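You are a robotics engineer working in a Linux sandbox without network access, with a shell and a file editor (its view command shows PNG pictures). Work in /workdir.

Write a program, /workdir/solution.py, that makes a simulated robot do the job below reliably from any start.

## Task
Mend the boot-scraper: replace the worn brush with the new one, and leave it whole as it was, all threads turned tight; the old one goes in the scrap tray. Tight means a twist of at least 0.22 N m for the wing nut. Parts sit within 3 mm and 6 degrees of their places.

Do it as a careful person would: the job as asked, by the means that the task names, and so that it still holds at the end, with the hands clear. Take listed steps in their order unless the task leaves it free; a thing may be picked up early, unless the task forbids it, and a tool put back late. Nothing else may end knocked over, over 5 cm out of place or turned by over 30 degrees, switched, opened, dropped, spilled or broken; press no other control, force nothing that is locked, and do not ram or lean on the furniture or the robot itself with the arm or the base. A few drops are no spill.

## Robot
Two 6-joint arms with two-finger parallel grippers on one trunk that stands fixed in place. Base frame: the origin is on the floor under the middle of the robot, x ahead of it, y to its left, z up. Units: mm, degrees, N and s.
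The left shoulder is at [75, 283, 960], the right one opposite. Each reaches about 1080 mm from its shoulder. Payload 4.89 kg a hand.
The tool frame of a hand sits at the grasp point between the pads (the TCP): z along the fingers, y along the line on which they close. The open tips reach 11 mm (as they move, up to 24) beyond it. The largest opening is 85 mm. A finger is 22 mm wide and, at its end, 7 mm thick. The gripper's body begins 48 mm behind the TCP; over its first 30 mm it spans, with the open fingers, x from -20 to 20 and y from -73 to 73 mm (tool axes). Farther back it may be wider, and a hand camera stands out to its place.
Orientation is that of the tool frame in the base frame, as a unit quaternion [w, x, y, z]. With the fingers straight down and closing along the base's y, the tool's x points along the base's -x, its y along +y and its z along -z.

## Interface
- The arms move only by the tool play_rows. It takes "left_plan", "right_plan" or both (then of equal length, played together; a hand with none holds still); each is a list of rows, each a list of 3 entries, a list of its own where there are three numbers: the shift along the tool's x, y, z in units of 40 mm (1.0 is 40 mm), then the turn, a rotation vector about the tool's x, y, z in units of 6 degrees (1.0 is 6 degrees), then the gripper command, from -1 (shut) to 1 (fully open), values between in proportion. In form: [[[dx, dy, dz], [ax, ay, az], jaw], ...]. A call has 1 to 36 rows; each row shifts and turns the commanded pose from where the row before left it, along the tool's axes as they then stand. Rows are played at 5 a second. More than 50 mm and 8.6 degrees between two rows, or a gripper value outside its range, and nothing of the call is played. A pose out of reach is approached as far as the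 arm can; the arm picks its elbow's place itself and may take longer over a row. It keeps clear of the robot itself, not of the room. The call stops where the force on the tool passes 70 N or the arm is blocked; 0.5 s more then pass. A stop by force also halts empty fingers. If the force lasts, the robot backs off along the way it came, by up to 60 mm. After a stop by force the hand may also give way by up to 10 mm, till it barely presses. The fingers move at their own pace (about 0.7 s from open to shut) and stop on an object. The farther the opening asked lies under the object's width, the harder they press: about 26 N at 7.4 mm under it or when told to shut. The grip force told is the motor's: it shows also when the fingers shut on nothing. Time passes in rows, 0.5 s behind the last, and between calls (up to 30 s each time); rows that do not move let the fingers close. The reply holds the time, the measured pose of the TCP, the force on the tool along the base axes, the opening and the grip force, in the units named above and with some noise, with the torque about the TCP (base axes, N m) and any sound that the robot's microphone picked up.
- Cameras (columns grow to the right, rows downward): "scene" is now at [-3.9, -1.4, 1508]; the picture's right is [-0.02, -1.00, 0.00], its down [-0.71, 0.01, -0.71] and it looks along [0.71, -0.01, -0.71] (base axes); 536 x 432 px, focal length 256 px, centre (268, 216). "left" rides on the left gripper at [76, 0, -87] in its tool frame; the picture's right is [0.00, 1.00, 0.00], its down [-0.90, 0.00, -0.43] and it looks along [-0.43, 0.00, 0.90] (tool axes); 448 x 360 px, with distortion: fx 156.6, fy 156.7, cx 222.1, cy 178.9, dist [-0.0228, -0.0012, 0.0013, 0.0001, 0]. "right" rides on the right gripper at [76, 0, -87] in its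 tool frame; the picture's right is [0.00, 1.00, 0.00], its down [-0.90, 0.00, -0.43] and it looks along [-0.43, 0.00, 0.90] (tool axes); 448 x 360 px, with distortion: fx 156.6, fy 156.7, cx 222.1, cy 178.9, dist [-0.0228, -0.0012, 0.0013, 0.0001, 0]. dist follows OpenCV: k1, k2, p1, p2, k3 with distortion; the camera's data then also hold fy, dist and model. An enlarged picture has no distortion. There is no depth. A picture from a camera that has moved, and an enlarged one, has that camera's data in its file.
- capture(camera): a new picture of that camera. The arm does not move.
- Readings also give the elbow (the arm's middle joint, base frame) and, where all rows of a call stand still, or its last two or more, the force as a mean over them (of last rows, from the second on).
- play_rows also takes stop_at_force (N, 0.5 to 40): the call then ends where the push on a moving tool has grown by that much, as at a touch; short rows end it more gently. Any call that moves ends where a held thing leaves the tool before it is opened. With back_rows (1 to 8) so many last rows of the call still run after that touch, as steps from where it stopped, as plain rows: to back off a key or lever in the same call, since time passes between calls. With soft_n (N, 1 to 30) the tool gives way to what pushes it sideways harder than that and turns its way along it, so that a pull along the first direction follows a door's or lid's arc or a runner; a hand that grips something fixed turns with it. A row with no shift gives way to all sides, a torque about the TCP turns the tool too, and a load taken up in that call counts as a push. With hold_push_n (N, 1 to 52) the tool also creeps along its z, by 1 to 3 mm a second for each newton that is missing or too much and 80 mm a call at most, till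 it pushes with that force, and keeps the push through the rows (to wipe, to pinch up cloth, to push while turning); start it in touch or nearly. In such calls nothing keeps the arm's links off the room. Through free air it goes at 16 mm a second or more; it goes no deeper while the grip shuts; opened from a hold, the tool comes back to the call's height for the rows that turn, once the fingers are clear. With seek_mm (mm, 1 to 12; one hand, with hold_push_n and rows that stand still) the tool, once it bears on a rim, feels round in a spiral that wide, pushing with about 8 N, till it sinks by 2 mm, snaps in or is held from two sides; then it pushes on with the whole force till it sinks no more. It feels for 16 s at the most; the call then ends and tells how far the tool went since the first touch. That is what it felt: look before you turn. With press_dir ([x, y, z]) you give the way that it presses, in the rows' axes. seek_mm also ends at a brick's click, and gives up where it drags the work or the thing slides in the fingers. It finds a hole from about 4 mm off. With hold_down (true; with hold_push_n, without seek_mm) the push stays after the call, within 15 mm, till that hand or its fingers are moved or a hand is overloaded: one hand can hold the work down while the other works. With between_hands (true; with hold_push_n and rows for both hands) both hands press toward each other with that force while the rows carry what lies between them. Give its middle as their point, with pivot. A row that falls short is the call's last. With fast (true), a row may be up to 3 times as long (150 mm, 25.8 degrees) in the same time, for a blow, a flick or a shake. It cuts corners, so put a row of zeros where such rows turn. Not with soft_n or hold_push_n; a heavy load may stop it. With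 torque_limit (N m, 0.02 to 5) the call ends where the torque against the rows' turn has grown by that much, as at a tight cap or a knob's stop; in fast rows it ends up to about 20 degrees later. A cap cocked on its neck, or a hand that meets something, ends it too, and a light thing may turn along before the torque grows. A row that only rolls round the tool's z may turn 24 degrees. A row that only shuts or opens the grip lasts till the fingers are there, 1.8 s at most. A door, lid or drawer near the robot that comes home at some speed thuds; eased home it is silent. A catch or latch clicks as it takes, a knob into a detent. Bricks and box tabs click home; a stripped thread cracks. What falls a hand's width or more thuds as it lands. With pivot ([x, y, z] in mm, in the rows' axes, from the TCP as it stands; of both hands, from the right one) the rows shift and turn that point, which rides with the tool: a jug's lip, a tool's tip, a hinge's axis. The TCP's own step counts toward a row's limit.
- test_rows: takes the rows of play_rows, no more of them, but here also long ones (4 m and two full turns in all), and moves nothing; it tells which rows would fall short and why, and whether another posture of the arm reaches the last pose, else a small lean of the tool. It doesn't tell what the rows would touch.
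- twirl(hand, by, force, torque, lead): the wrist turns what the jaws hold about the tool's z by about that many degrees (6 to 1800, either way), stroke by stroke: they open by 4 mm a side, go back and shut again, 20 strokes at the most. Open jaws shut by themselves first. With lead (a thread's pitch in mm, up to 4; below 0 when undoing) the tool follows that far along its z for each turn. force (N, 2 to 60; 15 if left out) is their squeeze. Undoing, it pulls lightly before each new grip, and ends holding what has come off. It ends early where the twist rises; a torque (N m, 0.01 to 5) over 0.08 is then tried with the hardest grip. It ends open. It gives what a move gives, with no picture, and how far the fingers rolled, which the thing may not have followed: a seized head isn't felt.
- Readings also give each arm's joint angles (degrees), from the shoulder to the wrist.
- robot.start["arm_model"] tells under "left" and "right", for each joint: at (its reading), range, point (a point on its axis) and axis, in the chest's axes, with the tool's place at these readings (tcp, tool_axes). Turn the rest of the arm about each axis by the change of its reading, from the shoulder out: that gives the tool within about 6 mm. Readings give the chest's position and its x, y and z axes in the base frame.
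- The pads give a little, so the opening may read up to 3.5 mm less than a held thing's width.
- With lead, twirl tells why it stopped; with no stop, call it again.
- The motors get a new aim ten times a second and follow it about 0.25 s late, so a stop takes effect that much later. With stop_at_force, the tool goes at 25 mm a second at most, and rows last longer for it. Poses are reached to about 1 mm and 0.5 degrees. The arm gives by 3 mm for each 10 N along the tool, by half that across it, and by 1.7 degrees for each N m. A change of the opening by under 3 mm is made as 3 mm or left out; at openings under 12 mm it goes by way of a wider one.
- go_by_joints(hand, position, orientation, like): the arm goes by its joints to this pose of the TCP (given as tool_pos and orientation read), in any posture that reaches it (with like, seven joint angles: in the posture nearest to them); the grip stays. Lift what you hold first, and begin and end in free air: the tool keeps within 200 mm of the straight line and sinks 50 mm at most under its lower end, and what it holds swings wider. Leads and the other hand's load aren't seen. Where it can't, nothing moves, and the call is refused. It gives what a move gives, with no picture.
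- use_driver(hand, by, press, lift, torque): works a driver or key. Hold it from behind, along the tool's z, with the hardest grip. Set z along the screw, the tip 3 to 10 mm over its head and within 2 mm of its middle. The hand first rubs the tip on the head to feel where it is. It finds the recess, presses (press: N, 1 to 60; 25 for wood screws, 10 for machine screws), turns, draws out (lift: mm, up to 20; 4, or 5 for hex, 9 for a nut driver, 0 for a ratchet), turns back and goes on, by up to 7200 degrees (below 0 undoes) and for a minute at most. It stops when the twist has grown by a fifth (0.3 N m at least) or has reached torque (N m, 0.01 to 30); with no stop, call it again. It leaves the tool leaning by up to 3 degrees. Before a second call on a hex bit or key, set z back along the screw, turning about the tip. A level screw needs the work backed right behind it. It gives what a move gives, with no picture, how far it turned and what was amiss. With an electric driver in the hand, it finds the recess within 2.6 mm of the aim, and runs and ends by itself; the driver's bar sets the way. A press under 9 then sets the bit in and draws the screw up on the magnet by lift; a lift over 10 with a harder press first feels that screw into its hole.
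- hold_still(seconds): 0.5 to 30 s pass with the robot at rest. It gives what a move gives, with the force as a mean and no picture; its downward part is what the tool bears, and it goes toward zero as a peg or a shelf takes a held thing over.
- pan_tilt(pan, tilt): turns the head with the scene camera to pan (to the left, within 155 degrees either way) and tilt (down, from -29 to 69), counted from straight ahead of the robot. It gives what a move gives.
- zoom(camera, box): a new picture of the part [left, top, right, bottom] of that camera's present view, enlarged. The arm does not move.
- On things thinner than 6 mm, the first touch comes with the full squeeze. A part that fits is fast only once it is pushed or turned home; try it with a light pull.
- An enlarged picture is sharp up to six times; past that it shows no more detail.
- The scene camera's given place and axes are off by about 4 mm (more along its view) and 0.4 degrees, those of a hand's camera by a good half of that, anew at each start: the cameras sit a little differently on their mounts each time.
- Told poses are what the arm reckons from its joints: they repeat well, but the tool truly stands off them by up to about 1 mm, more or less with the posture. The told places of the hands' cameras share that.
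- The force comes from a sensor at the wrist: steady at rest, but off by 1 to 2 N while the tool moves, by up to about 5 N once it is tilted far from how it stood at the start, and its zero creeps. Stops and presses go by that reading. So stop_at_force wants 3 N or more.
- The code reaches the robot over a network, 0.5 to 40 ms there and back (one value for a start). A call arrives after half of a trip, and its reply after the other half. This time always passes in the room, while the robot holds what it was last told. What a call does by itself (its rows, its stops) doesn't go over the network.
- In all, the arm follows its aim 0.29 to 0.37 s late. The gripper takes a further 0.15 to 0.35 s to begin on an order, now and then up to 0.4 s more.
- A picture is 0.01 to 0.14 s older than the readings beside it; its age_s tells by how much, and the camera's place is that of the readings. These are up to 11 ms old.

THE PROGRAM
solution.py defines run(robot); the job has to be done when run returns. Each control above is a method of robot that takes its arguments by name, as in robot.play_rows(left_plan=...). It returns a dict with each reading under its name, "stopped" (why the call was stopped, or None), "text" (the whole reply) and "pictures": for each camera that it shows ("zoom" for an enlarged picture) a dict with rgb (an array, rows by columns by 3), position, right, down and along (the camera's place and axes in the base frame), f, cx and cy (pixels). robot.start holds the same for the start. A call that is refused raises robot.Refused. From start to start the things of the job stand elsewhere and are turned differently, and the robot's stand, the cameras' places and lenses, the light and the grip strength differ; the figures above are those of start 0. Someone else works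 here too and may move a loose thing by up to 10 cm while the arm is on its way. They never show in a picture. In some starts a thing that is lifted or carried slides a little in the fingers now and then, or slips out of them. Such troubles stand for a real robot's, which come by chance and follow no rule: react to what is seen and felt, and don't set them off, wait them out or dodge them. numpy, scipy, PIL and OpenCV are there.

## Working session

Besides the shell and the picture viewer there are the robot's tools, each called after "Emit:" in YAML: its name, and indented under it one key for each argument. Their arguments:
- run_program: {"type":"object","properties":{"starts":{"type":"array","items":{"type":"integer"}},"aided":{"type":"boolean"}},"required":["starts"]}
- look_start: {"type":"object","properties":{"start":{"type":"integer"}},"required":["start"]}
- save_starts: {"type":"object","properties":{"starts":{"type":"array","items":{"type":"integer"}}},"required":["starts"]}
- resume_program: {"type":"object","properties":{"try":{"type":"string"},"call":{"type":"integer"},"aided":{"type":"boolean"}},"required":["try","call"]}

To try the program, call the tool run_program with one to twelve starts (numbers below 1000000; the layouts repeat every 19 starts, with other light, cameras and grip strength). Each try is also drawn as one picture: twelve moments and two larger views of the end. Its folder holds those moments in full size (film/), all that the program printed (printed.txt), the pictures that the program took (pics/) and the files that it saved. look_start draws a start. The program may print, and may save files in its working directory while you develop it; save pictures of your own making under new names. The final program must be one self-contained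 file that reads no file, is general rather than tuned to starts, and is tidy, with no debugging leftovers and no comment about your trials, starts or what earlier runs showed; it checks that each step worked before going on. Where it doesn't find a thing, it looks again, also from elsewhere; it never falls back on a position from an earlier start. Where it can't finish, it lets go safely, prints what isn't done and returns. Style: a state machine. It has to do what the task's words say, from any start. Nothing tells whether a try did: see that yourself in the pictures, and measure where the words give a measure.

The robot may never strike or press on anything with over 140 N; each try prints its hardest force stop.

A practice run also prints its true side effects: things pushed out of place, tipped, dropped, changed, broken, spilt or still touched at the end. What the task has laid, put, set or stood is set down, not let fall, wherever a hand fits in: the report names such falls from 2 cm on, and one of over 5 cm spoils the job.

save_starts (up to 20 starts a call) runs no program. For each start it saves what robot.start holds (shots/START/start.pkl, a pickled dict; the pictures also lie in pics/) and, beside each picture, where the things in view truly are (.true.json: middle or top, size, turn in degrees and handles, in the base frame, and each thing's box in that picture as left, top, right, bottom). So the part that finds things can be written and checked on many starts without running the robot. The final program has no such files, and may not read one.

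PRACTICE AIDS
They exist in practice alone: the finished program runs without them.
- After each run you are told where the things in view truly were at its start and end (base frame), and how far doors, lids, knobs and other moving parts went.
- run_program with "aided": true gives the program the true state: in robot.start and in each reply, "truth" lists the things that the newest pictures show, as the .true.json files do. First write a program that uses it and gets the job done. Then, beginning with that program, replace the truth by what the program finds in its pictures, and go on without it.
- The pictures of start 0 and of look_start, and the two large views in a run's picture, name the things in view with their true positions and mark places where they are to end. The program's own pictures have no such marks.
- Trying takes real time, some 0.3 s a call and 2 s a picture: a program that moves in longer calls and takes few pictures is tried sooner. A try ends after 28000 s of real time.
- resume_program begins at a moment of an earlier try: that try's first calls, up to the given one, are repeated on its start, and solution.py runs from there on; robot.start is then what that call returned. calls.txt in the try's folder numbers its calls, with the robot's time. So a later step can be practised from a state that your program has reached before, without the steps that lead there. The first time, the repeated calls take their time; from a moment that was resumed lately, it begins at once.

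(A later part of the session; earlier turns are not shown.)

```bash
                self.rest(arm)
            if pan is not None:
                self.robot.pan_tilt(pan=pan, tilt=45)
            bench = np.mean([arm.bench for arm in self.arms])
            box = View(self.robot.capture(camera="scene")["pictures"]["scene"], bench).box_round(corners, 30)
            yield Plan(View(self.robot.zoom(camera="scene", box=box)["pictures"]["zoom"], bench), middle, halves, cell)

    def plans_round(self, thing, arm):
        """Maps of the bench round the thing's last place: from the hand, the head, and the hand elsewhere."""
        middle, cell = thing.at[:2, 3].copy(), min(thing.shape.spacing, 3.0) + 0.5
        half = 150 + np.linalg.norm(thing.shape.corners[:, :2], axis=1).max()

        def from_hand(x, y):
            tool = arm.tool if arm.held else hand_pose(0)
            x = min(middle[0] + x, self.scraper.at[0, 3] + 40) - (140 if arm.held else 0)
            arm.travel(arm.within_reach(shifted(tool, *((x, middle[1] + y, 250) - tool[:3, 3]))))
            return Plan(arm.look(), middle, (half, half), cell)

        yield from_hand(0, 0)
        yield next(self.head_plans(middle, (half, half), cell))
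        for y in (140, -140):
            yield from_hand(-40, y)

    def find(self, thing, plan):
        """Takes the thing's rough place from the map, if the map shows it."""
        yaws = np.arange(-60, 61, 3) if thing is self.scraper else np.arange(0, thing.period, 4)
        twins = [part.at for part in (*self.nuts.values(), *self.blocks.values())
                 if part is not thing and part.where == "bench" and part.measured]
        at, score = plan.find(thing.shape, yaws, twins)
        if score > COLOUR_MATCH:
            thing.at, thing.measured = at, False
        return score > COLOUR_MATCH

    def sight(self, thing, arm, close_look):
        """Measures by `close_look`; where that does not see what it expects, searches for the thing first."""
        if not (thing.measured and close_look()):
            thing.measured = False
            if not any(self.find(thing, plan) and close_look() for plan in self.plans_round(thing, arm)):
                raise Trouble(f"the {thing.name} is not to be seen")
            thing.measured = True

    # close looks

    def look_at(self, thing, arm, tool_for, reach=10.0, turn=6.0, rise=0.0):
        """Measures the thing from the tool pose that `tool_for` gives for its place; tells whether it is there."""
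        for _ in range(3):
            arm.travel(arm.within_reach(tool_for()))
            view = arm.look(thing.corners(), reach)
            at, matched = measure(thing.shape, thing.at, view, (reach, reach, rise, 0, 0, turn))
            if matched < EDGE_MATCH:
                return False
            near = distance(at, thing.at) < 0.7 * reach and angle_between(at, thing.at) < max(0.8 * turn, 4)
            thing.at = at
            if near or turn >= thing.period / 2:
                return True
        return False

    def look_at_stud(self, side, arm, tool):
        """Measures a stud's tip from the robot's side, past what the hand holds."""
        aside = -60 * self.scraper.at[:3, 0]
        arm.travel(arm.aimed_at(tool, self.stud(side)[:3, 3], 45, aside))
        block, tip, reach = self.blocks[side], self.stud(side), 10.0
        if block.where == "seat":
            seat = self.seat(block)
            view = arm.look(apply(seat, block.shape.corners[:8]), reach)
            at, matched = measure(block.shape, seat, view, (reach, reach, 0, 0, 0, 5))
            if matched < EDGE_MATCH:
                return False
            tip, reach = at_height(at, STUD_TOP), 2.5
        tip, matched = measure(STUD, tip, arm.look(apply(tip, STUD.corners), reach), (reach, reach, 0, 0, 0, 0))
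        if matched < EDGE_MATCH:
            return False
        self.note_stud(side, tip)
        return True

    def look_at_studs(self, arm, tool):
        """Measures both studs, and with them the scraper's turn."""
        tips = {}
        for side in (arm.sign, -arm.sign):
            if not self.look_at_stud(side, arm, tool):
                return False
            tips[side] = self.stud(side)[:3, 3]
        line = tips[1] - tips[-1]
        if abs(np.linalg.norm(line) - 2 * STUD_OFFSET) > 2:
            return False
        middle = (tips[1] + tips[-1]) / 2
        self.scraper.at = upright((*middle[:2], 0), np.degrees(np.arctan2(-line[0], line[1])))
        return True

    def look_at_load(self, part):
        """Measures how the part sits between the fingers; tells whether it could."""
        arm = part.arm
        expected = arm.tool @ part.in_hand
        view = arm.look(apply(expected, part.shape.corners), 8, past_load=False)
        roll = 28 if part.kind is NUT and arm.width < NUT.width - 10 else 6 if part.kind is NUT else 0
        for ranges in ((2.5, 0, 2, 0, 2, roll), (14, 0, 12, 0, 20, min(roll, 6))):
            rough = search_edges(part.shape, expected, view, ranges, arm.tool)
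            spread = (3, 0.4, 3, 0.5, 3, 0.3 + roll / 3)
            at, matched = fit_edges(part.shape, rough, [view], spread, arm.tool, (2.5, 1.6, 1.0, 0.7, 0.5, 0.4, 0.4))
            if matched > EDGE_MATCH:
                part.in_hand = inverse(arm.tool) @ at
                return True
        return False

    def calibrate(self, arm):
        """Learns how the camera sits on the hand from views round the side brush, and the bench's height by touch."""
        block, nut = self.blocks[arm.sign], self.nuts[arm.sign]
        arm.grip(OPEN)

        def views_round():
            block.at, views, places = self.seat(block), [], []
            arm.mount[:] = 0
            for yaw, ahead in ((90, 0), (0, 0), (-90, 0), (-90, 45)):
                tool = self.scraper.at @ pose((0, arm.sign * STUD_OFFSET, 0)) @ hand_pose(TRAVEL_HEIGHT + 8, yaw)
                arm.travel(arm.within_reach(tool @ pose((-ahead / 2, -ahead, 0))))
                views.append(arm.look(block.corners()[:8], 12))
                at, matched = measure(block.shape, block.at, views[-1], (14, 14, 0, 0, 0, 4))
                if matched < EDGE_MATCH / 2:
                    return None
                places.append(at)
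            block.at = shifted(places[0], *((places[2][:3, 3] - places[0][:3, 3]) / 2))
            arm.mount[:3] = (block.at[:3, 3] - places[0][:3, 3]) @ views[0].told[:3, :3]
            return views if fit(views) else None

        def fit(views):
            block.at, matched = fit_edges(block.shape, block.at, views, (3, 3, 0, 0, 0, 2), None,
                                          (4, 3, 2, 1.2, 0.8, 0.5, 0.4), (2.5, 2.5, 2.5, 0.25, 0.25, 0.25))
            return matched > EDGE_MATCH

        seen = []
        self.sight(self.scraper, arm, lambda: seen.append(views_round()) or seen[-1])
        views = seen[-1]
        nut.at, matched = measure(nut.shape, at_height(block.at, BLOCK_TOP), views[1], (2, 2, 0, 0, 0, 90))
        if matched < EDGE_MATCH:
            raise Trouble(f"the {nut.name} is not on its side brush")
        self.scraper.at = upright(self.scraper.at[:3, 3], yaw_of(block.at @ inverse(block.seat)))
        self.note_stud(arm.sign, nut.at)
        straddle = min((nut.at @ hand_pose(fingertip_reach(32), yaw) for yaw in (0, 180)),
                       key=lambda tool: abs(arm.twist(tool)))
        arm.travel(at_height(straddle, TRAVEL_HEIGHT + 8))
        arm.grip(32.0)
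        arm.move(shifted(straddle, z=12), 15)
        if not arm.feel(shifted(straddle, z=-12), 3):
            raise Trouble(f"the fingers did not touch the {block.name}")
        error = arm.tool[2, 3] - straddle[2, 3]
        arm.bench += error
        for view in views:
            view.told[2, 3] -= error
        arm.mount[:3] += error * views[0].told[2, :3]
        arm.move(shifted(arm.tool, z=8))
        arm.calibrated = fit(views)
        if not arm.calibrated:
            raise Trouble(f"the {arm.side} camera's views do not agree")


E
cat > src/h_job.py <<'E'
# ---------------------------------------------------------------- the job

TIGHT = 0.40                # N m; well over the least that counts as tight
TRIES = 6                   # for each step of the agenda
PARKING = {NUT: ((-138, 185), 34.0), BLOCK: ((-138, 75), 42.0)}     # place by the scraper, and room needed


class Job(Workplace):
    """The state machine. Each state is a method that returns the next state."""

    def __init__(self, robot):
        super().__init__(robot)
        nuts, blocks = self.nuts, self.blocks
        self.agenda = [(nuts[1], "bench"), (nuts[-1], "bench"), (blocks[-1], "bench"), (blocks[1], "bench"),
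                       (self.worn, "tray"), (self.new, "seat"),
                       (blocks[-1], "seat"), (blocks[1], "seat"), (nuts[1], "seat"), (nuts[-1], "seat")]
        self.troubles = 0

    @property
    def part(self):
        return self.agenda[0][0]

    @property
    def goal(self):
        return self.agenda[0][1]

    @property
    def arm(self):
        return self.part.arm

    def run(self, state):
        while state:
            try:
                state = state()
            except Trouble as trouble:
                print(f"{state.__name__}: {trouble}")
                self.troubles += 1
                state = self.recover if self.troubles < TRIES else self.give_up

    # ---- states

    def survey(self):
        """Finds the scraper, the tray and the new brush with the head's camera."""
        middle, halves = (800, 0), (400, 800)
        self.find(self.scraper, Plan(View(self.robot.start["pictures"]["scene"], BENCH_HEIGHT), middle, halves, 5))
        missing = [self.scraper, self.tray, self.new]
        for plan in self.head_plans(middle, halves, 5):
            missing = [thing for thing in missing if not self.find(thing, plan)]
            if not missing:
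                return self.choose
        print("Not to be found: " + ", ".join(thing.name for thing in missing))
        return self.give_up

    def choose(self):
        """Picks the state that brings the agenda's first part nearer to its goal."""
        while self.agenda and self.part.where == self.goal:
            self.agenda.pop(0)
            self.troubles = 0
        if not self.agenda:
            return self.finish
        for arm in self.arms:
            if arm is not self.arm:
                self.rest(arm)
        if not self.arm.calibrated:
            return self.learn_camera
        if self.part.where == "hand":
            return self.put_on if self.goal == "seat" else self.lay_down
        if self.part.kind is NUT and self.part.where in ("seat", "thread"):
            return self.reach_nut
        return self.pick_up

    def learn_camera(self):
        self.calibrate(self.arm)
        return self.choose

    def reach_nut(self):
        """Finds a nut on its stud and brings the open fingers down beside it."""
        nut, arm = self.part, self.arm
        arm.grip(HUB_OPENING)
        self.sight(self.scraper, arm, lambda: self.look_at_nut(nut))
        hub = self.hub_grip(nut)
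        arm.travel(at_height(hub, arm.tool[2, 3]))
        if arm.feel(hub, 8, 5):
            raise Trouble(f"the fingers met something beside the {nut.name}")
        return self.screw_on if self.goal == "seat" else self.unscrew

    def unscrew(self):
        nut, arm = self.part, self.arm
        for _ in range(20):
            stroke = self.take_hub(nut)
            arm.play(arm.roll_rows(stroke, pitch=THREAD_PITCH))
            self.note_turn(nut, stroke)
            if not arm.feel(shifted(arm.tool, z=10), 5):
                self.hold(nut, hand_pose(HUB_GRIP_HEIGHT))
                arm.rise()
                return self.choose
        raise Trouble(f"the {nut.name} does not come off")

    def pick_up(self):
        part, arm, kind = self.part, self.arm, self.part.kind
        if self.goal == "tray":
            self.sight_tray()
        arm.grip(OPEN)
        self.sight_part(part)
        grip = self.grip_for(part)
        tool = part.at @ grip
        arm.travel(at_height(tool, arm.tool[2, 3]))
        arm.grip(kind.opening)
        arm.move(at_height(tool, part.corners()[:, 2].max() + 30), 25)
        if arm.feel(tool, 10, 5):
            raise Trouble(f"the fingers met something beside the {part.name}")
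        arm.shut_on(kind.width, part.name)
        on_studs = part.where == "seat"
        self.hold(part, grip)
        if on_studs and arm.feel(at_height(arm.tool, arm.safe_height()), 12, 5):
            raise Trouble(f"the {part.name} sticks on the way up")
        arm.rise()
        return self.choose

    def lay_down(self):
        """Sets the part on the bench or into the tray."""
        part, arm = self.part, self.arm
        self.look_at_load(part)
        place = self.tray_place() if self.goal == "tray" else self.free_place(part)
        tool = place @ inverse(part.in_hand)
        arm.travel(at_height(tool, arm.safe_height()))
        self.look_at_load(part)
        tool = place @ inverse(part.in_hand)
        arm.travel(shifted(tool, z=40 if self.goal == "tray" else 25))
        if arm.feel(shifted(tool, z=6), 5, 4) or not arm.feel(shifted(tool, z=-12), 3):
            raise Trouble(f"the {part.name} did not come down on its place")
        part.at = place
        self.let_go(part, self.goal)
        self.sight_part(part)
        return self.choose

    def put_on(self):
        """Brings the part over its stud or studs."""
        part, arm = self.part, self.arm
        if part.kind is BRUSH:
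            self.swing(self.seat(part), 90 * arm.sign)
        yaw = 90 if part.kind is NUT else 90 * arm.sign

        def over_seat():
            seat = self.turned_for(part, self.seat(part) @ upright((0, 0, 0), 90 * (part.kind is NUT)), yaw)
            return at_height(seat, STUD_TOP) @ inverse(part.in_hand)

        def look():
            tool = at_height(over_seat(), arm.safe_height())
            return self.look_at_stud(part.stud, arm, tool) if part.stud else self.look_at_studs(arm, tool)

        self.sight(self.scraper, arm, look)
        arm.travel(shifted(over_seat(), z=10))
        if not self.look_at_load(part):
            raise Trouble(f"the {part.name} cannot be made out between the fingers")
        arm.settle(shifted(over_seat(), z=4))
        return self.start_thread if part.kind is NUT else self.slide_down

    def slide_down(self):
        """Lowers a brush over the studs' tips, then down to its seat."""
        part, arm = self.part, self.arm
        start = arm.tool
        foot = (start @ part.in_hand)[2, 3]
        if arm.feel(shifted(start, z=STUD_TOP - 9 - foot), 4):
            raise Trouble(f"the {part.name} missed a stud")
        if part.kind is BRUSH and not (self.look_at_load(part) and tilt_of(arm.tool @ part.in_hand) < 2.5):
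            raise Trouble(f"one end of the {part.name} missed its stud")
        seated = shifted(start, z=part.seat[2, 3] - foot)
        if arm.feel(shifted(seated, z=6), 10, 4) or not arm.feel(shifted(seated, z=-8), 5):
            raise Trouble(f"the {part.name} did not come down on its seat")
        self.let_go(part, "seat")
        self.sight_part(part)
        return self.choose

    def start_thread(self):
        """Sets the nut on the stud's tip, turns it under a light push, and pulls to try the thread."""
        nut, arm = self.part, self.arm
        if not arm.feel(shifted(arm.tool, z=-9), 3):
            raise Trouble(f"the {nut.name} missed its stud")
        nut.at = upright(self.stud(nut.stud)[:3, 3], yaw_of(arm.tool @ nut.in_hand))
        arm.play(arm.roll_rows(180, 15), hold_push_n=4)
        if not arm.feel(shifted(arm.tool, z=10), 8):
            raise Trouble(f"the thread did not take the {nut.name}")
        self.note_turn(nut, 180)
        arm.held, nut.where = None, "thread"
        return self.screw_on

    def screw_on(self):
        """Runs the nut down until it bears."""
        nut, arm = self.part, self.arm
        for _ in range(20):
            stroke = self.take_hub(nut)
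            before = arm.twist(arm.tool)
            bears = arm.play(arm.roll_rows(stroke, 10, THREAD_PITCH), torque_limit=0.2)
            self.note_turn(nut, before - arm.twist(arm.tool))
            if bears and arm.torque() < -0.1:
                return self.tighten
        raise Trouble(f"the {nut.name} does not come to bear")

    def tighten(self):
        """Turns on in small steps until the twist is reached, and looks that the nut sits on the side brush."""
        nut, arm = self.part, self.arm
        for _ in range(12):
            twist = -arm.torque()
            if twist >= TIGHT:
                break
            if arm.twist(arm.tool) < -WRIST_TURN + 5:
                self.take_hub(nut)
            angle = float(np.clip((TIGHT + 0.05 - twist) / 0.02, 4, 15))
            arm.play(arm.roll_rows(angle, 4))
        else:
            raise Trouble(f"the {nut.name} does not get tight")
        arm.grip(HUB_OPENING)
        self.sight(self.scraper, arm, lambda: self.look_at_nut(nut))
        if nut.at[2, 3] > BLOCK_TOP + 2.5:
            raise Trouble(f"the {nut.name} stands over its seat")
        nut.where = "seat"
        return self.choose

    def recover(self):
        """Lifts the hand clear, with the part if it still has it, to go on with a fresh look."""
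        part, arm = self.part, self.arm
        if self.scraper.at is None or self.tray.at is None or self.new.at is None:
            return self.survey
        if arm.held and arm.width < 6:
            part.at = upright((*arm.tool[:2, 3], 0), 0)
            arm.held, part.where, part.measured = None, "bench", False
        if not arm.held:
            arm.grip(part.kind.opening)
        arm.feel(at_height(arm.tool, max(arm.safe_height(), arm.tool[2, 3])), 15, 5)
        return self.choose

    def give_up(self):
        """Sets down what is held, takes the hands away and tells what is left."""
        for arm in self.arms:
            try:
                if arm.held:
                    arm.feel(at_height(arm.tool, 20), 4, 3)
                    self.let_go(arm.held, "bench")
                self.rest(arm)
            except Trouble as trouble:
                print(f"give_up: {trouble}")
        print("Not done: " + "; ".join(f"{part.name} to the {goal}" for part, goal in self.agenda))

    def finish(self):
        for arm in self.arms:
            self.rest(arm)
        print("Done: the new brush is in, both wing nuts are tight and the worn brush is in the scrap tray.")

    # ---- helpers of the states

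    def hold(self, part, grip):
        part.arm.held, part.where, part.in_hand = part, "hand", inverse(grip)

    def let_go(self, part, where):
        arm = part.arm
        arm.held, part.where, part.measured = None, where, True
        arm.grip(part.kind.opening)
        arm.move(shifted(arm.tool, z=part.kind.hover), 25)

    def turned_for(self, part, place, yaw):
        """Of the like ways in which the held part can lie at the place, the one that turns the hand nearest to `yaw`."""
        ways = [place @ upright((0, 0, 0), turn) for turn in range(0, 360, part.period)]
        return min(ways, key=lambda way: abs(wrap(yaw_of(way @ inverse(part.in_hand) @ DOWN) - yaw)))

    def grip_for(self, part):
        """The tool in the part's axes: as upright as the arm's reach allows, here and over the part's seat."""
        arm, kind, best = part.arm, part.kind, (-np.inf, None)
        lift = STUD_TOP + 8
        yaws = sorted(kind.grip_yaws, key=lambda yaw: abs(wrap(yaw_of(part.at) + yaw - 20 * arm.sign)))
        for lean, yaw in itertools.product(kind.leans, yaws):
            grip = hand_pose(kind.grip_height, yaw, lean)
            places = [at_height(part.at, lift)]
            if self.goal == "seat" and kind is not NUT:
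                seat = at_height(self.seat(part), lift)
                places.append(seat if kind is BLOCK else seat @ upright((0, 0, 0), 90 + 90 * arm.sign - yaw))
            spare = min(arm.spare_reach(place @ grip) for place in places)
            if abs(arm.twist(part.at @ grip)) < WRIST_TURN and spare > best[0]:
                best = (spare, grip)
                if spare > 10:
                    break
        return best[1] if best[1] is not None else hand_pose(kind.grip_height, yaws[0])

    def swing(self, place, yaw):
        """Turns a held brush for the place, well in front of whatever stands behind the scraper."""
        part, arm = self.part, self.arm
        tool = at_height(self.turned_for(part, place, yaw) @ inverse(part.in_hand), arm.safe_height())
        if angle_between(tool, arm.tool) > 15:
            arm.travel(shifted(arm.tool, x=min(self.scraper.at[0, 3] - 60 - arm.tool[0, 3], 0)))
            arm.move(shifted(tool, *(arm.tool[:2, 3] - tool[:2, 3])))

    def sight_part(self, part):
        """Measures a part that lies on the bench, in the tray or on its seat."""
        arm = part.arm

        def look():
            return self.look_at(part, arm, lambda: shifted(part.at @ self.grip_for(part), z=part.kind.hover))

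        def look_on_seat():
            part.at = self.seat(part)
            if part.kind is BRUSH:
                seen = self.look_at_studs(arm, hand_pose(TRAVEL_HEIGHT, 90 * arm.sign))
                part.at = self.seat(part)
                return seen
            if not look():
                return False
            self.note_stud(part.stud, part.at)
            return True

        if part.where == "seat":
            self.sight(self.scraper, arm, look_on_seat)
        elif part.where == "bench":
            self.sight(part, arm, look)

    def sight_tray(self):
        tray, arm = self.tray, self.arm
        self.sight(tray, arm, lambda: self.look_at(
            tray, arm, lambda: pose(tray.at[:3, 3]) @ hand_pose(230), reach=14))

    def tray_place(self):
        """Where the worn brush is to lie; the tray is measured again from beside it."""
        part, arm, tray = self.part, self.arm, self.tray

        def place():
            return self.turned_for(part, at_height(tray.at, TRAY_FLOOR), 0)

        def beside():
            tool = at_height(place() @ inverse(part.in_hand), arm.safe_height() + 10)
            return shifted(tool, x=-50, y=-110)

        arm.travel(shifted(arm.tool, *(beside()[:2, 3] - arm.tool[:2, 3])))
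        self.swing(place(), 0)
        self.sight(tray, arm, lambda: self.look_at(tray, arm, beside, reach=14))
        return place()

    def free_place(self, part):
        """The bare place nearest to the part's usual one in front of the scraper."""
        arm = part.arm
        (x, y), room = PARKING[part.kind]
        wish = apply(self.scraper.at, (x, y * part.stud, 0))
        centre = (part.shape.corners.min(0) + part.shape.corners.max(0)) / 2 * (1, 1, 0)
        turned = upright((0, 0, 0), yaw_of(arm.tool @ part.in_hand))
        wish += apply(turned, centre)
        for aside in (70, 130, 0):
            arm.travel(arm.aimed_at(arm.tool, wish, 20, (aside, 0)))
            plan = Plan(arm.look(), wish[:2], (150, 200), 2.5)
            cells = plan.grid[plan.clearance() >= room]
            if len(cells):
                cell = cells[np.linalg.norm(cells - wish, axis=1).argmin()]
                return pose(cell) @ turned @ pose(-centre)
        raise Trouble(f"there is no bare place for the {part.name}")

    def look_at_nut(self, nut):
        """Measures a nut on its stud, by way of the side brush under it."""
        arm, block = nut.arm, self.blocks[nut.stud]
        block.at = self.seat(block)
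        tool = arm.tool if distance(arm.tool, block.at) < 20 else pose(block.at[:3, 3]) @ hand_pose(0)
        if not self.look_at(block, arm, lambda: shifted(tool, *(at_height(block.at, 160)[:3, 3] - tool[:3, 3]))):
            return False
        start = at_height(block.at, BLOCK_TOP + 3)
        view = arm.look(apply(start, nut.shape.corners), 10)
        nut.at, matched = measure(nut.shape, start, view, (2.5, 2.5, 3.5, 0, 0, 90))
        if matched > EDGE_MATCH:
            self.note_stud(nut.stud, nut.at)
        return matched > EDGE_MATCH

    def hub_grip(self, nut):
        """The tool across the nut's hub, turned so that the wrist has most of a half turn to give."""
        way = 1 if self.goal == "seat" else -1
        tools = [nut.at @ hand_pose(HUB_GRIP_HEIGHT, yaw) for yaw in (0, 180)]
        return max((tool for tool in tools if abs(nut.arm.twist(tool)) <= WRIST_TURN),
                   key=lambda tool: way * nut.arm.twist(tool))

    def take_hub(self, nut):
        """Opens, turns back and grips the nut's hub; returns the stroke that the wrist then has to give."""
        arm, hub = nut.arm, self.hub_grip(nut)
        arm.grip(HUB_OPENING)
        back = arm.twist(arm.tool) - arm.twist(hub)
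        arm.play(arm.rows_to(hub @ pose(turn=(0, 0, -back))) + arm.roll_rows(back))
        arm.shut_on(HUB_WIDTH, nut.name)
        way = 1 if self.goal == "seat" else -1
        return way * min(180, WRIST_TURN + way * arm.twist(hub))

    def note_turn(self, nut, angle):
        height = max(nut.at[2, 3] - THREAD_PITCH * angle / 360, BLOCK_TOP)
        nut.at = at_height(nut.at @ upright((0, 0, 0), -angle), height)


def run(robot):
    job = Job(robot)
    job.run(job.survey)
E
cat > dev/tail.py <<'E'


# ======== dev harness
import pickle, time, base64, io, traceback, os, zlib
np.set_printoptions(precision=2, suppress=True, linewidth=250)
_DEV = dict(calls=0, truth=[], pic=None, clock=0, fits=[], job=None)
def _p(at): return f"{at[:3,3]} yaw {yaw_of(at):.1f} tilt {tilt_of(at):.1f}"
class _Proxy:
    def __init__(s, r): s._r = r; s.start = r.start; s.Refused = r.Refused
    def __getattr__(s, name):
        f = getattr(s._r, name)
        def g(**k):
            r = f(**k); _DEV['calls'] += 1
            if r.get('truth'): _DEV['truth'] = r['truth']
            if name in ('capture', 'zoom'): _DEV['pic'] = _DEV['calls']
            elif name == 'play_rows':
                h = 'left' if 'left_plan' in k else 'right'; _DEV['clock'] = r['clock']
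                o = {a: b for a, b in k.items() if not a.endswith('plan')}
                tx = [l[:130] for l in r['text'].split('\n') if not l.startswith(('left_', 'right_', 'chest', 'head', 'clock', 'stops so far'))]
                q = r[h + '_orientation']; R = np.eye(4); R[:3, :3] = Rotation.from_quat(np.roll(q, -1)).as_matrix(); R = R @ DOWN
                print(f"  #{_DEV['calls']} t{r['clock']} {h[0]} n{len(k[h+'_plan'])} {o or ''} p{r[h+'_tool_pos']} y{yaw_of(R):.1f} l{tilt_of(R):.1f} F{r[h+'_ft_force']} T{r[h+'_ft_torque']} w{r[h+'_grip_width']} {tx or ''}")
            return r
        return g
_View0 = View.__init__
def _vi(s, picture, *a, **k):
    _View0(s, picture, *a, **k); s.pic = _DEV['pic']
View.__init__ = _vi
def _truth(at):
    best = None
    for t in _DEV['truth']:
        if 'centre' in t:
            d = np.hypot(*(np.array(t['centre'][:2]) - at[:2, 3])) + abs(t['foot_top_z'][0] - 740 - at[2, 3])
            if best is None or d < best[0]: best = (d, t)
    return f"| T {best[1]['name']} {best[1]['centre'][:2]} z{best[1]['foot_top_z'][0]-740} y{best[1]['yaw']} t{best[1]['tilt']}" if best and best[0] < 40 else ''
_fit0 = fit_edges
def fit_edges(shape, start, views, spread, *a, **k):
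    at, q = _fit0(shape, start, views, spread, *a, **k)
    name = shape.name
    print(f"FIT pic{views[0].pic} {name} q{q:.2f} {_p(at)} {_truth(at)}" + (f" mount {views[0].mount}" if len(views) > 1 else ''))
    v = views[0]
    _DEV['fits'].append(dict(pic=v.pic, name=name, start=start, at=at, q=q, told=v.told.copy(), mount=v.mount.copy(), blockers=v.blockers, args=_DEV.get('search')))
    return at, q
_search0 = search_edges
def search_edges(shape, start, view, ranges, axes=None):
    _DEV['search'] = (start, ranges, axes); return _search0(shape, start, view, ranges, axes)
def _named(n):
    f = globals()[n + '_shape']
    def g(*a):
        s = f(*a); s.name = n if not a else a[1]; return s
    globals()[n + '_shape'] = g
for _n in ('nut', 'block', 'brush', 'scraper', 'tray'): _named(_n)
STUD.name = 'stud'
_find0 = Plan.find
def _find(s, shape, *a):
    at, q = _find0(s, shape, *a); print(f"COL pic{s.view.pic} {shape.name} q{q:.2f} {at is not None and _p(at)} {at is not None and _truth(at)}"); return at, q
Plan.find = _find
def _snapshot(job, state):
    def sp(t): return {k: v for k, v in t.__dict__.items() if k in ('at', 'measured', 'where', 'in_hand', 'fits')}
    things = [job.scraper, job.tray, job.worn, job.new, *job.blocks.values(), *job.nuts.values()]
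    return pickle.dumps(dict(state=state.__name__, calls=_DEV['calls'], left=len(job.agenda), things=[sp(t) for t in things],
        arms=[dict(opening=a.opening, bench=a.bench, mount=a.mount.copy(), calibrated=a.calibrated, resting=a.resting, held=a.held and things.index(a.held)) if not a.held else dict(opening=a.opening, bench=a.bench, mount=a.mount.copy(), calibrated=a.calibrated, resting=a.resting, held=things.index(a.held)) for a in job.arms],
        start=_DEV['start']))
def _slim(start):
    s = {k: v for k, v in start.items() if k not in ('truth', 'text')}
    s['pictures'] = {c: {k: (np.zeros_like(v) if k == 'rgb' else v) for k, v in p.items()} for c, p in start['pictures'].items()}
    return zlib.compress(pickle.dumps(s))
def run(robot):
    px = _Proxy(robot); snaps = {}
    if RESUME:
        sn = pickle.loads(base64.b64decode(RESUME)); now = robot.start
        _DEV['start'] = sn['start']; px.start = pickle.loads(zlib.decompress(sn['start'])); job = Job(px)
        things = [job.scraper, job.tray, job.worn, job.new, *job.blocks.values(), *job.nuts.values()]
        for t, d in zip(things, sn['things']): t.__dict__.update(d)
        if 'left_tool_pos' not in now: now = robot.hold_still(seconds=0.5); sn['calls'] += 1
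        for a, d in zip(job.arms, sn['arms']):
            a.mount[:] = d.pop('mount'); h = d.pop('held'); a.held = None if h is None else things[h]; a.__dict__.update(d); a.reading = now
        job.agenda = job.agenda[len(job.agenda) - sn['left']:]; _DEV['calls'] = sn['calls']; first = sn['state']
    else:
        _DEV['start'] = _slim(robot.start); job = Job(px); first = 'survey'
    def traced(name):
        f = getattr(job, name)
        def g():
            print(f"STATE {name} call {_DEV['calls']} t{_DEV['clock']} {job.agenda[0][0].name + '>' + job.agenda[0][1] if job.agenda else ''} cpu {time.process_time():.0f}")
            snaps.setdefault(_DEV['calls'], _snapshot(job, g))
            if STOP and STOP(job, name): return None
            return f()
        g.__name__ = name; return g
    for name in STATES: setattr(job, name, traced(name))
    try: job.run(getattr(job, first))
    except Exception: print(traceback.format_exc())
    finally: pickle.dump(dict(fits=_DEV['fits'], snaps=snaps), open('dev.pkl', 'wb'))
E
cat > dev/build.py <<'E'
import sys,glob,pickle,base64,re
src=''.join(open(f).read() for f in sorted(glob.glob('/workdir/src/*.py')))
a=dict(x.split('=',1) for x in sys.argv[1:] if '=' in x)
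if 'final' not in sys.argv:
    body=src.split('# ---- states')[1].split('# ---- helpers')[0]
    states=re.findall(r'    def (\w+)\(self\)',body)
    res=None
    if 'resume' in a:
        d,c=a['resume'].split(':'); f=glob.glob(f'/workdir/runs/{d}*/**/dev.pkl',recursive=True)[0]
        res=base64.b64encode(pickle.load(open(f,'rb'))['snaps'][int(c)]).decode()
    src+=open('/workdir/dev/tail.py').read()+f'\nSTATES={states!r}\nRESUME={res!r}\nSTOP={a.get("stop")}\n'
    if 'extra' in a: src+=open(a['extra']).read()
open('/workdir/solution.py','w').write(src); compile(src,'s','exec'); print(len(src.split('\n')),'lines')
E
python3 dev/build.py
```

```text
1438 lines
```

Emit:
run_program:
  starts: [0]
  aided: true

```text
start 0: the program ran to its end; ended at 556 s after 361 calls; force stops 0; side effects: boots base was pushed out of place; picture: runs/012_start0/film.png
truly, at the start (base frame, mm): new brush middle [709.0, -288.0, 761.0], turned 103.0 degrees; side brush middle [785.0, 193.0, 805.0], turned -90.0 degrees; side brush middle [785.0, 7.0, 805.0], turned 90.0 degrees; wing nut middle [785.0, 205.0, 851.0], turned -90.0 degrees; wing nut middle [785.0, -5.0, 851.0], turned -90.0 degrees; worn brush middle [785.0, 100.0, 773.0], turned -90.0 degrees; boots scrap top [805.0, 400.0, 744.0], turned 0.0 degrees; scrap tray middle [805.0, 400.0, 755.0], turned 0.0 degrees
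truly, at the end (base frame, mm): new brush middle [784.0, -280.0, 768.0], turned 84.0 degrees; side brush middle [647.0, 164.0, 775.0], turned -90.0 degrees; side brush middle [646.0, 36.0, 775.0], turned 90.0 degrees; wing nut middle [601.0, 222.0, 747.0], turned 156.0 degrees; wing nut middle [646.0, -86.0, 751.0], turned 90.0 degrees; worn brush middle [808.0, 400.0, 765.0], turned 180.0 degrees; boots scrap top [805.0, 400.0, 744.0], turned 0.0 degrees
0.71 [ 731.24 -133.22  106.5 ] yaw -9.0 tilt 0.0 
  #347 t529.7 r n7  p[700.2, 51.9, 883.9] y-98.6 l0.5 F[-0.7, 1.3, -1.9] T[-0.15, -0.14, -0.01] w54.1 ["right joints allow a turn about the tool's z of: [50.0, -300.0]"]
FIT pic348 stud q0.44 [774.08  74.94 106.5 ] yaw -9.0 tilt 0.0 
  #349 t531.4 r n5  p[619.5, 92.2, 990.0] y-98.6 l0.7 F[0.1, 1.0, -2.9] T[-0.12, 0.0, -0.01] w54.1 ["right joints allow a turn about the tool's z of: [40.0, -300.0]"]
COL pic350 scraper q0.50 [806.58 -40.09   0.  ] yaw -12.0 tilt 0.0 
  #351 t535.2 r n10  p[720.3, -159.9, 883.1] y-101.8 l0.5 F[-0.2, 1.0, -2.8] T[-0.13, -0.03, -0.01] w54.1 ["right joints allow a turn about the tool's z of: [60.0, -280.0]"]
FIT pic352 stud q0.04 [ 775.25 -133.58  106.5 ] yaw -12.0 tilt 0.0 
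  #353 t536.9 r n5  p[618.9, -187.5, 989.1] y-101.8 l0.5 F[0.7, 0.6, -2.6] T[-0.08, 0.09, -0.01] w54.1 ["right joints allow a turn about the tool's z of: [60.0, -280.0]"]
COL pic354 scraper q0.46 [ 855.58 -148.59    0.  ] yaw -6.0 tilt 0.0 
  #355 t539.5 r n8  p[783.5, -278.8, 883.8] y-96.0 l0.5 F[-0.2, 1.4, -1.9] T[-0.2, -0.03, 0.0] w54.1 ["right joints allow a turn about the tool's z of: [70.0, -270.0]"]
FIT pic356 stud q0.04 [ 835.61 -247.05  106.5 ] yaw -6.0 tilt 0.0 
put_on: the boot-scraper is not to be seen
STATE give_up call 356 t539.5 new brush>seat cpu 14
  #357 t547.4 r n36 {'stop_at_force': 4} p[782.9, -279.6, 779.4] y-96.2 l0.8 F[-0.2, 0.5, 0.0] T[-0.35, 0.03, -0.05] w54.1 ["right joints allow a turn about the tool's z of: [70.0, -270.0]"]
  #358 t548.5 r n6 {'stop_at_force': 4} p[782.9, -279.6, 778.7] y-96.0 l0.8 F[0.5, 1.3, 1.4] T[-0.2, 0.01, 0.01] w54.1 ["right joints allow a turn about the tool's z of: [70.0, -270.0]", "stopped in row 3 (right hand): the force on the tool changed by as much as was asked; the commanded pose now lies on the row's lin"]
  #359 t549.7 r n1  p[782.9, -279.6, 778.7] y-96.0 l0.8 F[0.4, 1.3, 1.0] T[-0.17, 0.04, 0.01] w66.4 ["right joints allow a turn about the tool's z of: [70.0, -270.0]"]
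  #360 t551.5 r n6  p[782.9, -280.1, 908.8] y-96.0 l0.8 F[0.7, -0.3, -1.1] T[0.05, 0.09, -0.02] w66.4 ["right joints allow a turn about the tool's z of: [70.0, -270.0]"]
  #361 t555.6 r n13  p[480.5, -570.1, 1078.6] y0.0 l0.6 F[0.5, 1.5, -0.8] T[-0.19, 0.08, -0.02] w66.4 ["right joints allow a turn about the tool's z of: [210.0, -130.0]"]
Not done: new brush to the seat; right side brush to the seat; left side brush to the seat; left wing nut to the seat; right wing nut to the seat
```

```bash
cd /workdir; wc -l src/*; sed -i "s/'stops so far'))\]/'stops so far', 'left joints', 'right joints'))]/" dev/tail.py; sed -E 's/ ?\[?"(left|right) joints allow[^"]*",?\]?//' runs/012_start0/printed.txt > /tmp/p.txt; grep -v '^  #' /tmp/p.txt | cut -c1-190 | head -120
```

```text
   97 src/a_geom.py
  177 src/b_models.py
  175 src/c_view.py
   76 src/d_colour.py
  179 src/e_arm.py
   44 src/f_things.py
  203 src/g_sight.py
  391 src/h_job.py
 1342 total
STATE survey call 0 t0 left wing nut>bench cpu 0
COL picNone scraper q0.79 [780. 105.   0.] yaw 0.0 tilt 0.0 
COL pic4 scraper q0.79 [780. 105.   0.] yaw 0.0 tilt 0.0 | T worn brush [785.0, 100.0] z12.0 y-90.0 t0
COL pic4 tray q0.65 [790. 405.   0.] yaw 0.0 tilt 0.0 
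COL pic4 straw q0.74 [ 700. -285.    0.] yaw 104.0 tilt 0.0 | T new brush [709.0, -288.0] z0.0 y103.0 t0
STATE choose call 4 t3.6 left wing nut>bench cpu 2
STATE learn_camera call 4 t3.6 left wing nut>bench cpu 2
COL pic6 scraper q0.81 [790.41 101.41   0.  ] yaw 0.0 tilt 0.0 | T worn brush [785.0, 100.0] z12.0 y-90.0 t0
FIT pic8 block q0.57 [787.31 206.14  30.  ] yaw -90.3 tilt 0.0 | T side brush [785.0, 193.0] z30.0 y-90.0 t0
FIT pic10 block q0.52 [786.19 202.46  30.  ] yaw -90.0 tilt 0.0 | T side brush [785.0, 193.0] z30.0 y-90.0 t0
FIT pic12 block q0.55 [782.67 203.48  30.  ] yaw -90.0 tilt 0.0 | T side brush [785.0, 193.0] z30.0 y-90.0 t0
FIT pic14 block q0.54 [782.83 203.21  30.  ] yaw -90.0 tilt 0.0 | T side brush [785.0, 193.0] z30.0 y-90.0 t0
FIT pic8 block q0.65 [784.98 204.78  30.  ] yaw -90.0 tilt 0.0 | T side brush [785.0, 193.0] z30.0 y-90.0 t0 mount [ 2.53 -1.08 -1.24  0.   -0.09 -0.06]
FIT pic10 nut q0.74 [785.02 204.68 100.  ] yaw -90.2 tilt 0.0 | T wing nut [785.0, 205.0] z100.0 y-90.0 t0
FIT pic8 block q0.65 [784.98 204.78  30.  ] yaw -90.0 tilt 0.0 | T side brush [785.0, 194.0] z30.0 y-90.0 t0 mount [ 2.51 -1.03 -1.33  0.   -0.09 -0.06]
STATE choose call 19 t27.6 left wing nut>bench cpu 3
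STATE reach_nut call 19 t27.6 left wing nut>bench cpu 3
FIT pic22 block q0.59 [784.8  205.07  30.  ] yaw -90.0 tilt 0.0 | T side brush [785.0, 194.0] z30.0 y-90.0 t0
FIT pic23 nut q0.83 [784.81 205.64 101.  ] yaw -90.2 tilt 0.0 | T wing nut [785.0, 205.0] z100.0 y-90.0 t0
STATE unscrew call 25 t34.2 left wing nut>bench cpu 4
STATE choose call 79 t132.4 left wing nut>bench cpu 5
STATE lay_down call 79 t132.4 left wing nut>bench cpu 5
FIT pic80 nut q0.78 [785.46 205.8  117.69] yaw 90.4 tilt 0.6 | T wing nut [785.0, 207.0] z117.0 y91.0 t1
lay_down: the left wing nut left the fingers
STATE recover call 83 t135.9 left wing nut>bench cpu 5
STATE choose call 85 t138.6 left wing nut>bench cpu 5
STATE learn_camera call 86 t141.6 right wing nut>bench cpu 5
FIT pic88 block q0.29 [783.65  -4.71  30.  ] yaw 90.1 tilt 0.0 | T side brush [785.0, 7.0] z30.0 y90.0 t0
FIT pic90 block q0.56 [785.89  -3.31  30.  ] yaw 90.2 tilt 0.0 | T side brush [785.0, 7.0] z30.0 y90.0 t0
FIT pic92 block q0.39 [786.83  -4.65  30.  ] yaw 90.1 tilt 0.0 | T side brush [785.0, 7.0] z30.0 y90.0 t0
FIT pic94 block q0.44 [786.91  -5.03  30.  ] yaw 89.9 tilt 0.0 | T side brush [785.0, 7.0] z30.0 y90.0 t0
FIT pic88 block q0.60 [785.24  -4.7   30.  ] yaw 90.1 tilt 0.0 | T side brush [785.0, 7.0] z30.0 y90.0 t0 mount [-0.92 -0.38 -1.52 -0.2  -0.15 -0.12]
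FIT pic90 nut q0.58 [785.33  -4.58 100.  ] yaw 89.9 tilt 0.0 | T wing nut [785.0, -5.0] z100.0 y-90.0 t0
FIT pic88 block q0.61 [785.24  -4.7   30.  ] yaw 90.1 tilt 0.0 | T side brush [785.0, 7.0] z30.0 y90.0 t0 mount [-0.92 -0.38 -1.51 -0.2  -0.15 -0.12]
STATE choose call 99 t166.5 right wing nut>bench cpu 6
STATE reach_nut call 99 t166.5 right wing nut>bench cpu 6
FIT pic102 block q0.44 [785.12  -4.65  30.  ] yaw 90.7 tilt 0.0 | T side brush [785.0, 7.0] z30.0 y90.0 t0
FIT pic103 nut q0.70 [785.1   -4.91 100.39] yaw 90.0 tilt 0.0 | T wing nut [785.0, -5.0] z100.0 y-90.0 t0
STATE unscrew call 105 t177.2 right wing nut>bench cpu 7
STATE choose call 159 t276.2 right wing nut>bench cpu 7
STATE lay_down call 159 t276.2 right wing nut>bench cpu 7
FIT pic160 nut q0.77 [784.94  -3.8  116.48] yaw 89.6 tilt 1.0 | T wing nut [785.0, -5.0] z117.0 y90.0 t0
FIT pic164 nut q0.77 [647.07 -84.85 114.11] yaw 89.7 tilt 0.1 | T wing nut [647.0, -85.0] z114.0 y90.0 t1
FIT pic173 nut q0.71 [647.69 -86.33  -0.  ] yaw 89.4 tilt 0.0 | T wing nut [647.0, -87.0] z0.0 y89.0 t0
STATE choose call 173 t293.2 right wing nut>bench cpu 8
STATE pick_up call 173 t293.2 right side brush>bench cpu 8
FIT pic177 block q0.67 [785.11  -4.76  30.  ] yaw 90.2 tilt 0.0 | T side brush [785.0, 7.0] z30.0 y90.0 t0
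STATE choose call 183 t310.8 right side brush>bench cpu 8
STATE lay_down call 183 t310.8 right side brush>bench cpu 8
FIT pic184 block q0.78 [785.14  -4.74 114.28] yaw 90.0 tilt 0.5 | T side brush [785.0, 7.0] z114.0 y90.0 t0
FIT pic188 block q0.67 [647.37  25.42 115.94] yaw 90.0 tilt 0.6 | T side brush [647.0, 36.0] z116.0 y90.0 t1
FIT pic195 block q0.84 [646.27  24.37  -0.  ] yaw 90.2 tilt 0.0 | T side brush [646.0, 36.0] z0.0 y90.0 t0
STATE choose call 195 t322.6 right side brush>bench cpu 8
STATE pick_up call 197 t326.5 left side brush>bench cpu 8
FIT pic200 block q0.64 [784.64 205.05  30.  ] yaw -90.1 tilt 0.0 | T side brush [785.0, 194.0] z30.0 y-90.0 t0
STATE choose call 206 t342.7 left side brush>bench cpu 8
STATE lay_down call 206 t342.7 left side brush>bench cpu 8
FIT pic207 block q0.78 [784.18 204.34 114.77] yaw -90.1 tilt 0.2 | T side brush [784.0, 193.0] z114.0 y-90.0 t0
FIT pic211 block q0.71 [646.04 174.15 113.96] yaw -90.1 tilt 0.0 | T side brush [646.0, 163.0] z114.0 y-90.0 t0
FIT pic218 block q0.86 [647.06 175.05  -0.  ] yaw -90.0 tilt 0.0 | T side brush [647.0, 164.0] z0.0 y-90.0 t0
STATE choose call 218 t354.1 left side brush>bench cpu 9
STATE pick_up call 218 t354.1 worn brush>tray cpu 9
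COL pic221 tray q0.54 [802.23 399.73   0.  ] yaw 0.0 tilt 0.0 | T scrap tray [805.0, 400.0] z0.0 y0.0 t0
FIT pic223 tray q0.66 [806.5  399.31  -0.  ] yaw -0.1 tilt 0.0 | T scrap tray [805.0, 400.0] z0.0 y0.0 t0
FIT pic226 stud q0.61 [785.11 204.7  106.5 ] yaw 0.1 tilt 0.0 
FIT pic228 stud q0.71 [784.77  -5.37 106.5 ] yaw 0.1 tilt 0.0 
STATE choose call 234 t378.5 worn brush>tray cpu 9
STATE lay_down call 234 t378.5 worn brush>tray cpu 9
FIT pic235 worn q0.81 [785.08  98.82 114.8 ] yaw -90.0 tilt 0.1 | T worn brush [785.0, 100.0] z115.0 y-90.0 t0
FIT pic240 tray q0.92 [807.35 399.62  -0.  ] yaw -0.3 tilt 0.0 | T scrap tray [805.0, 400.0] z0.0 y0.0 t0
FIT pic242 worn q0.83 [807.51 399.85 117.37] yaw 179.8 tilt 0.7 | T worn brush [808.0, 400.0] z116.0 y180.0 t0
STATE choose call 247 t396.1 worn brush>tray cpu 9
STATE pick_up call 248 t398.8 new brush>seat cpu 9
COL pic251 straw q0.78 [ 709.12 -286.38    0.  ] yaw 104.0 tilt 0.0 | T new brush [709.0, -288.0] z0.0 y103.0 t0
FIT pic253 straw q0.69 [ 708.85 -287.31   -0.  ] yaw 102.5 tilt 0.0 | T new brush [709.0, -288.0] z0.0 y103.0 t0
STATE choose call 259 t416.3 new brush>seat cpu 10
STATE put_on call 259 t416.3 new brush>seat cpu 10
FIT pic261 stud q0.66 [785.87  -4.95 106.5 ] yaw -0.1 tilt 0.0 
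FIT pic263 stud q0.64 [785.42 205.28 106.5 ] yaw -0.1 tilt 0.0 
FIT pic265 straw q0.85 [784.96 100.26 115.78] yaw 89.8 tilt 2.3 | T new brush [785.0, 101.0] z111.0 y90.0 t0
STATE slide_down call 269 t427.5 new brush>seat cpu 10
slide_down: the new brush missed a stud
STATE recover call 270 t429.8 new brush>seat cpu 10
STATE choose call 271 t431.1 new brush>seat cpu 10
STATE put_on call 271 t431.1 new brush>seat cpu 10
FIT pic273 stud q0.74 [785.76  -5.21 106.5 ] yaw 0.1 tilt 0.0 
FIT pic275 stud q0.68 [785.57 204.87 106.5 ] yaw 0.1 tilt 0.0 
FIT pic277 straw q0.82 [784.54 101.85 114.76] yaw 90.1 tilt 0.8 | T new brush [785.0, 101.0] z109.0 y90.0 t2
STATE slide_down call 278 t438.8 new brush>seat cpu 10
FIT pic280 straw q0.88 [785.5   99.37  99.2 ] yaw 90.2 tilt 0.8 | T new brush [785.0, 99.0] z96.0 y90.0 t0
slide_down: the new brush did not come down on its seat
STATE recover call 281 t444.2 new brush>seat cpu 10
STATE choose call 282 t446.4 new brush>seat cpu 10
STATE put_on call 282 t446.4 new brush>seat cpu 10
FIT pic284 stud q0.72 [785.76  -5.1  106.5 ] yaw 0.1 tilt 0.0 
FIT pic286 stud q0.66 [785.8  204.93 106.5 ] yaw 0.1 tilt 0.0 
FIT pic288 straw q0.76 [785.05  99.85 113.79] yaw 90.0 tilt 3.1 | T new brush [785.0, 102.0] z106.0 y90.0 t4
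STATE slide_down call 293 t457.8 new brush>seat cpu 10
FIT pic295 straw q0.75 [785.73 100.93  97.35] yaw 89.7 tilt 0.4 | T new brush [785.0, 101.0] z97.0 y90.0 t1
slide_down: the new brush did not come down on its seat
STATE recover call 296 t463.5 new brush>seat cpu 10
STATE choose call 297 t464.7 new brush>seat cpu 10
STATE put_on call 297 t464.7 new brush>seat cpu 10
FIT pic300 stud q0.66 [785.78  -4.8  106.5 ] yaw -0.0 tilt 0.0 
FIT pic302 stud q0.66 [785.72 204.97 106.5 ] yaw -0.0 tilt 0.0 
FIT pic304 straw q0.90 [785.89 101.67 120.62] yaw 90.1 tilt 3.9 | T new brush [786.0, 100.0] z108.0 y90.0 t5
STATE slide_down call 309 t477.3 new brush>seat cpu 11
FIT pic311 straw q0.86 [785.73 100.77  95.03] yaw 89.6 tilt 0.8 | T new brush [786.0, 100.0] z93.0 y90.0 t1
slide_down: the new brush did not come down on its seat
STATE recover call 312 t482.4 new brush>seat cpu 11
STATE choose call 313 t484.4 new brush>seat cpu 11
STATE put_on call 313 t484.4 new brush>seat cpu 11
FIT pic315 stud q0.03 [776.67 -13.1  106.5 ] yaw 0.0 tilt 0.0 
COL pic317 scraper q0.41 [890.67  72.     0.  ] yaw -15.0 tilt 0.0 
FIT pic319 stud q0.38 [870.91 -33.03 106.5 ] yaw -15.0 tilt 0.0 
COL pic322 scraper q0.69 [743.67 -26.     0.  ] yaw -9.0 tilt 0.0 
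FIT pic324 stud q0.68 [ 731.27 -133.27  106.5 ] yaw -9.0 tilt 0.0 
FIT pic326 stud q0.48 [774.19  75.23 106.5 ] yaw -9.0 tilt 0.0 
COL pic328 scraper q0.49 [757.67 -33.     0.  ] yaw -21.0 tilt 0.0 | T boot-scraper base [742.0, -28.0] z0.0 y-103.0 t0
FIT pic330 stud q0.49 [ 728.07 -128.93  106.5 ] yaw -21.0 tilt 0.0 
```

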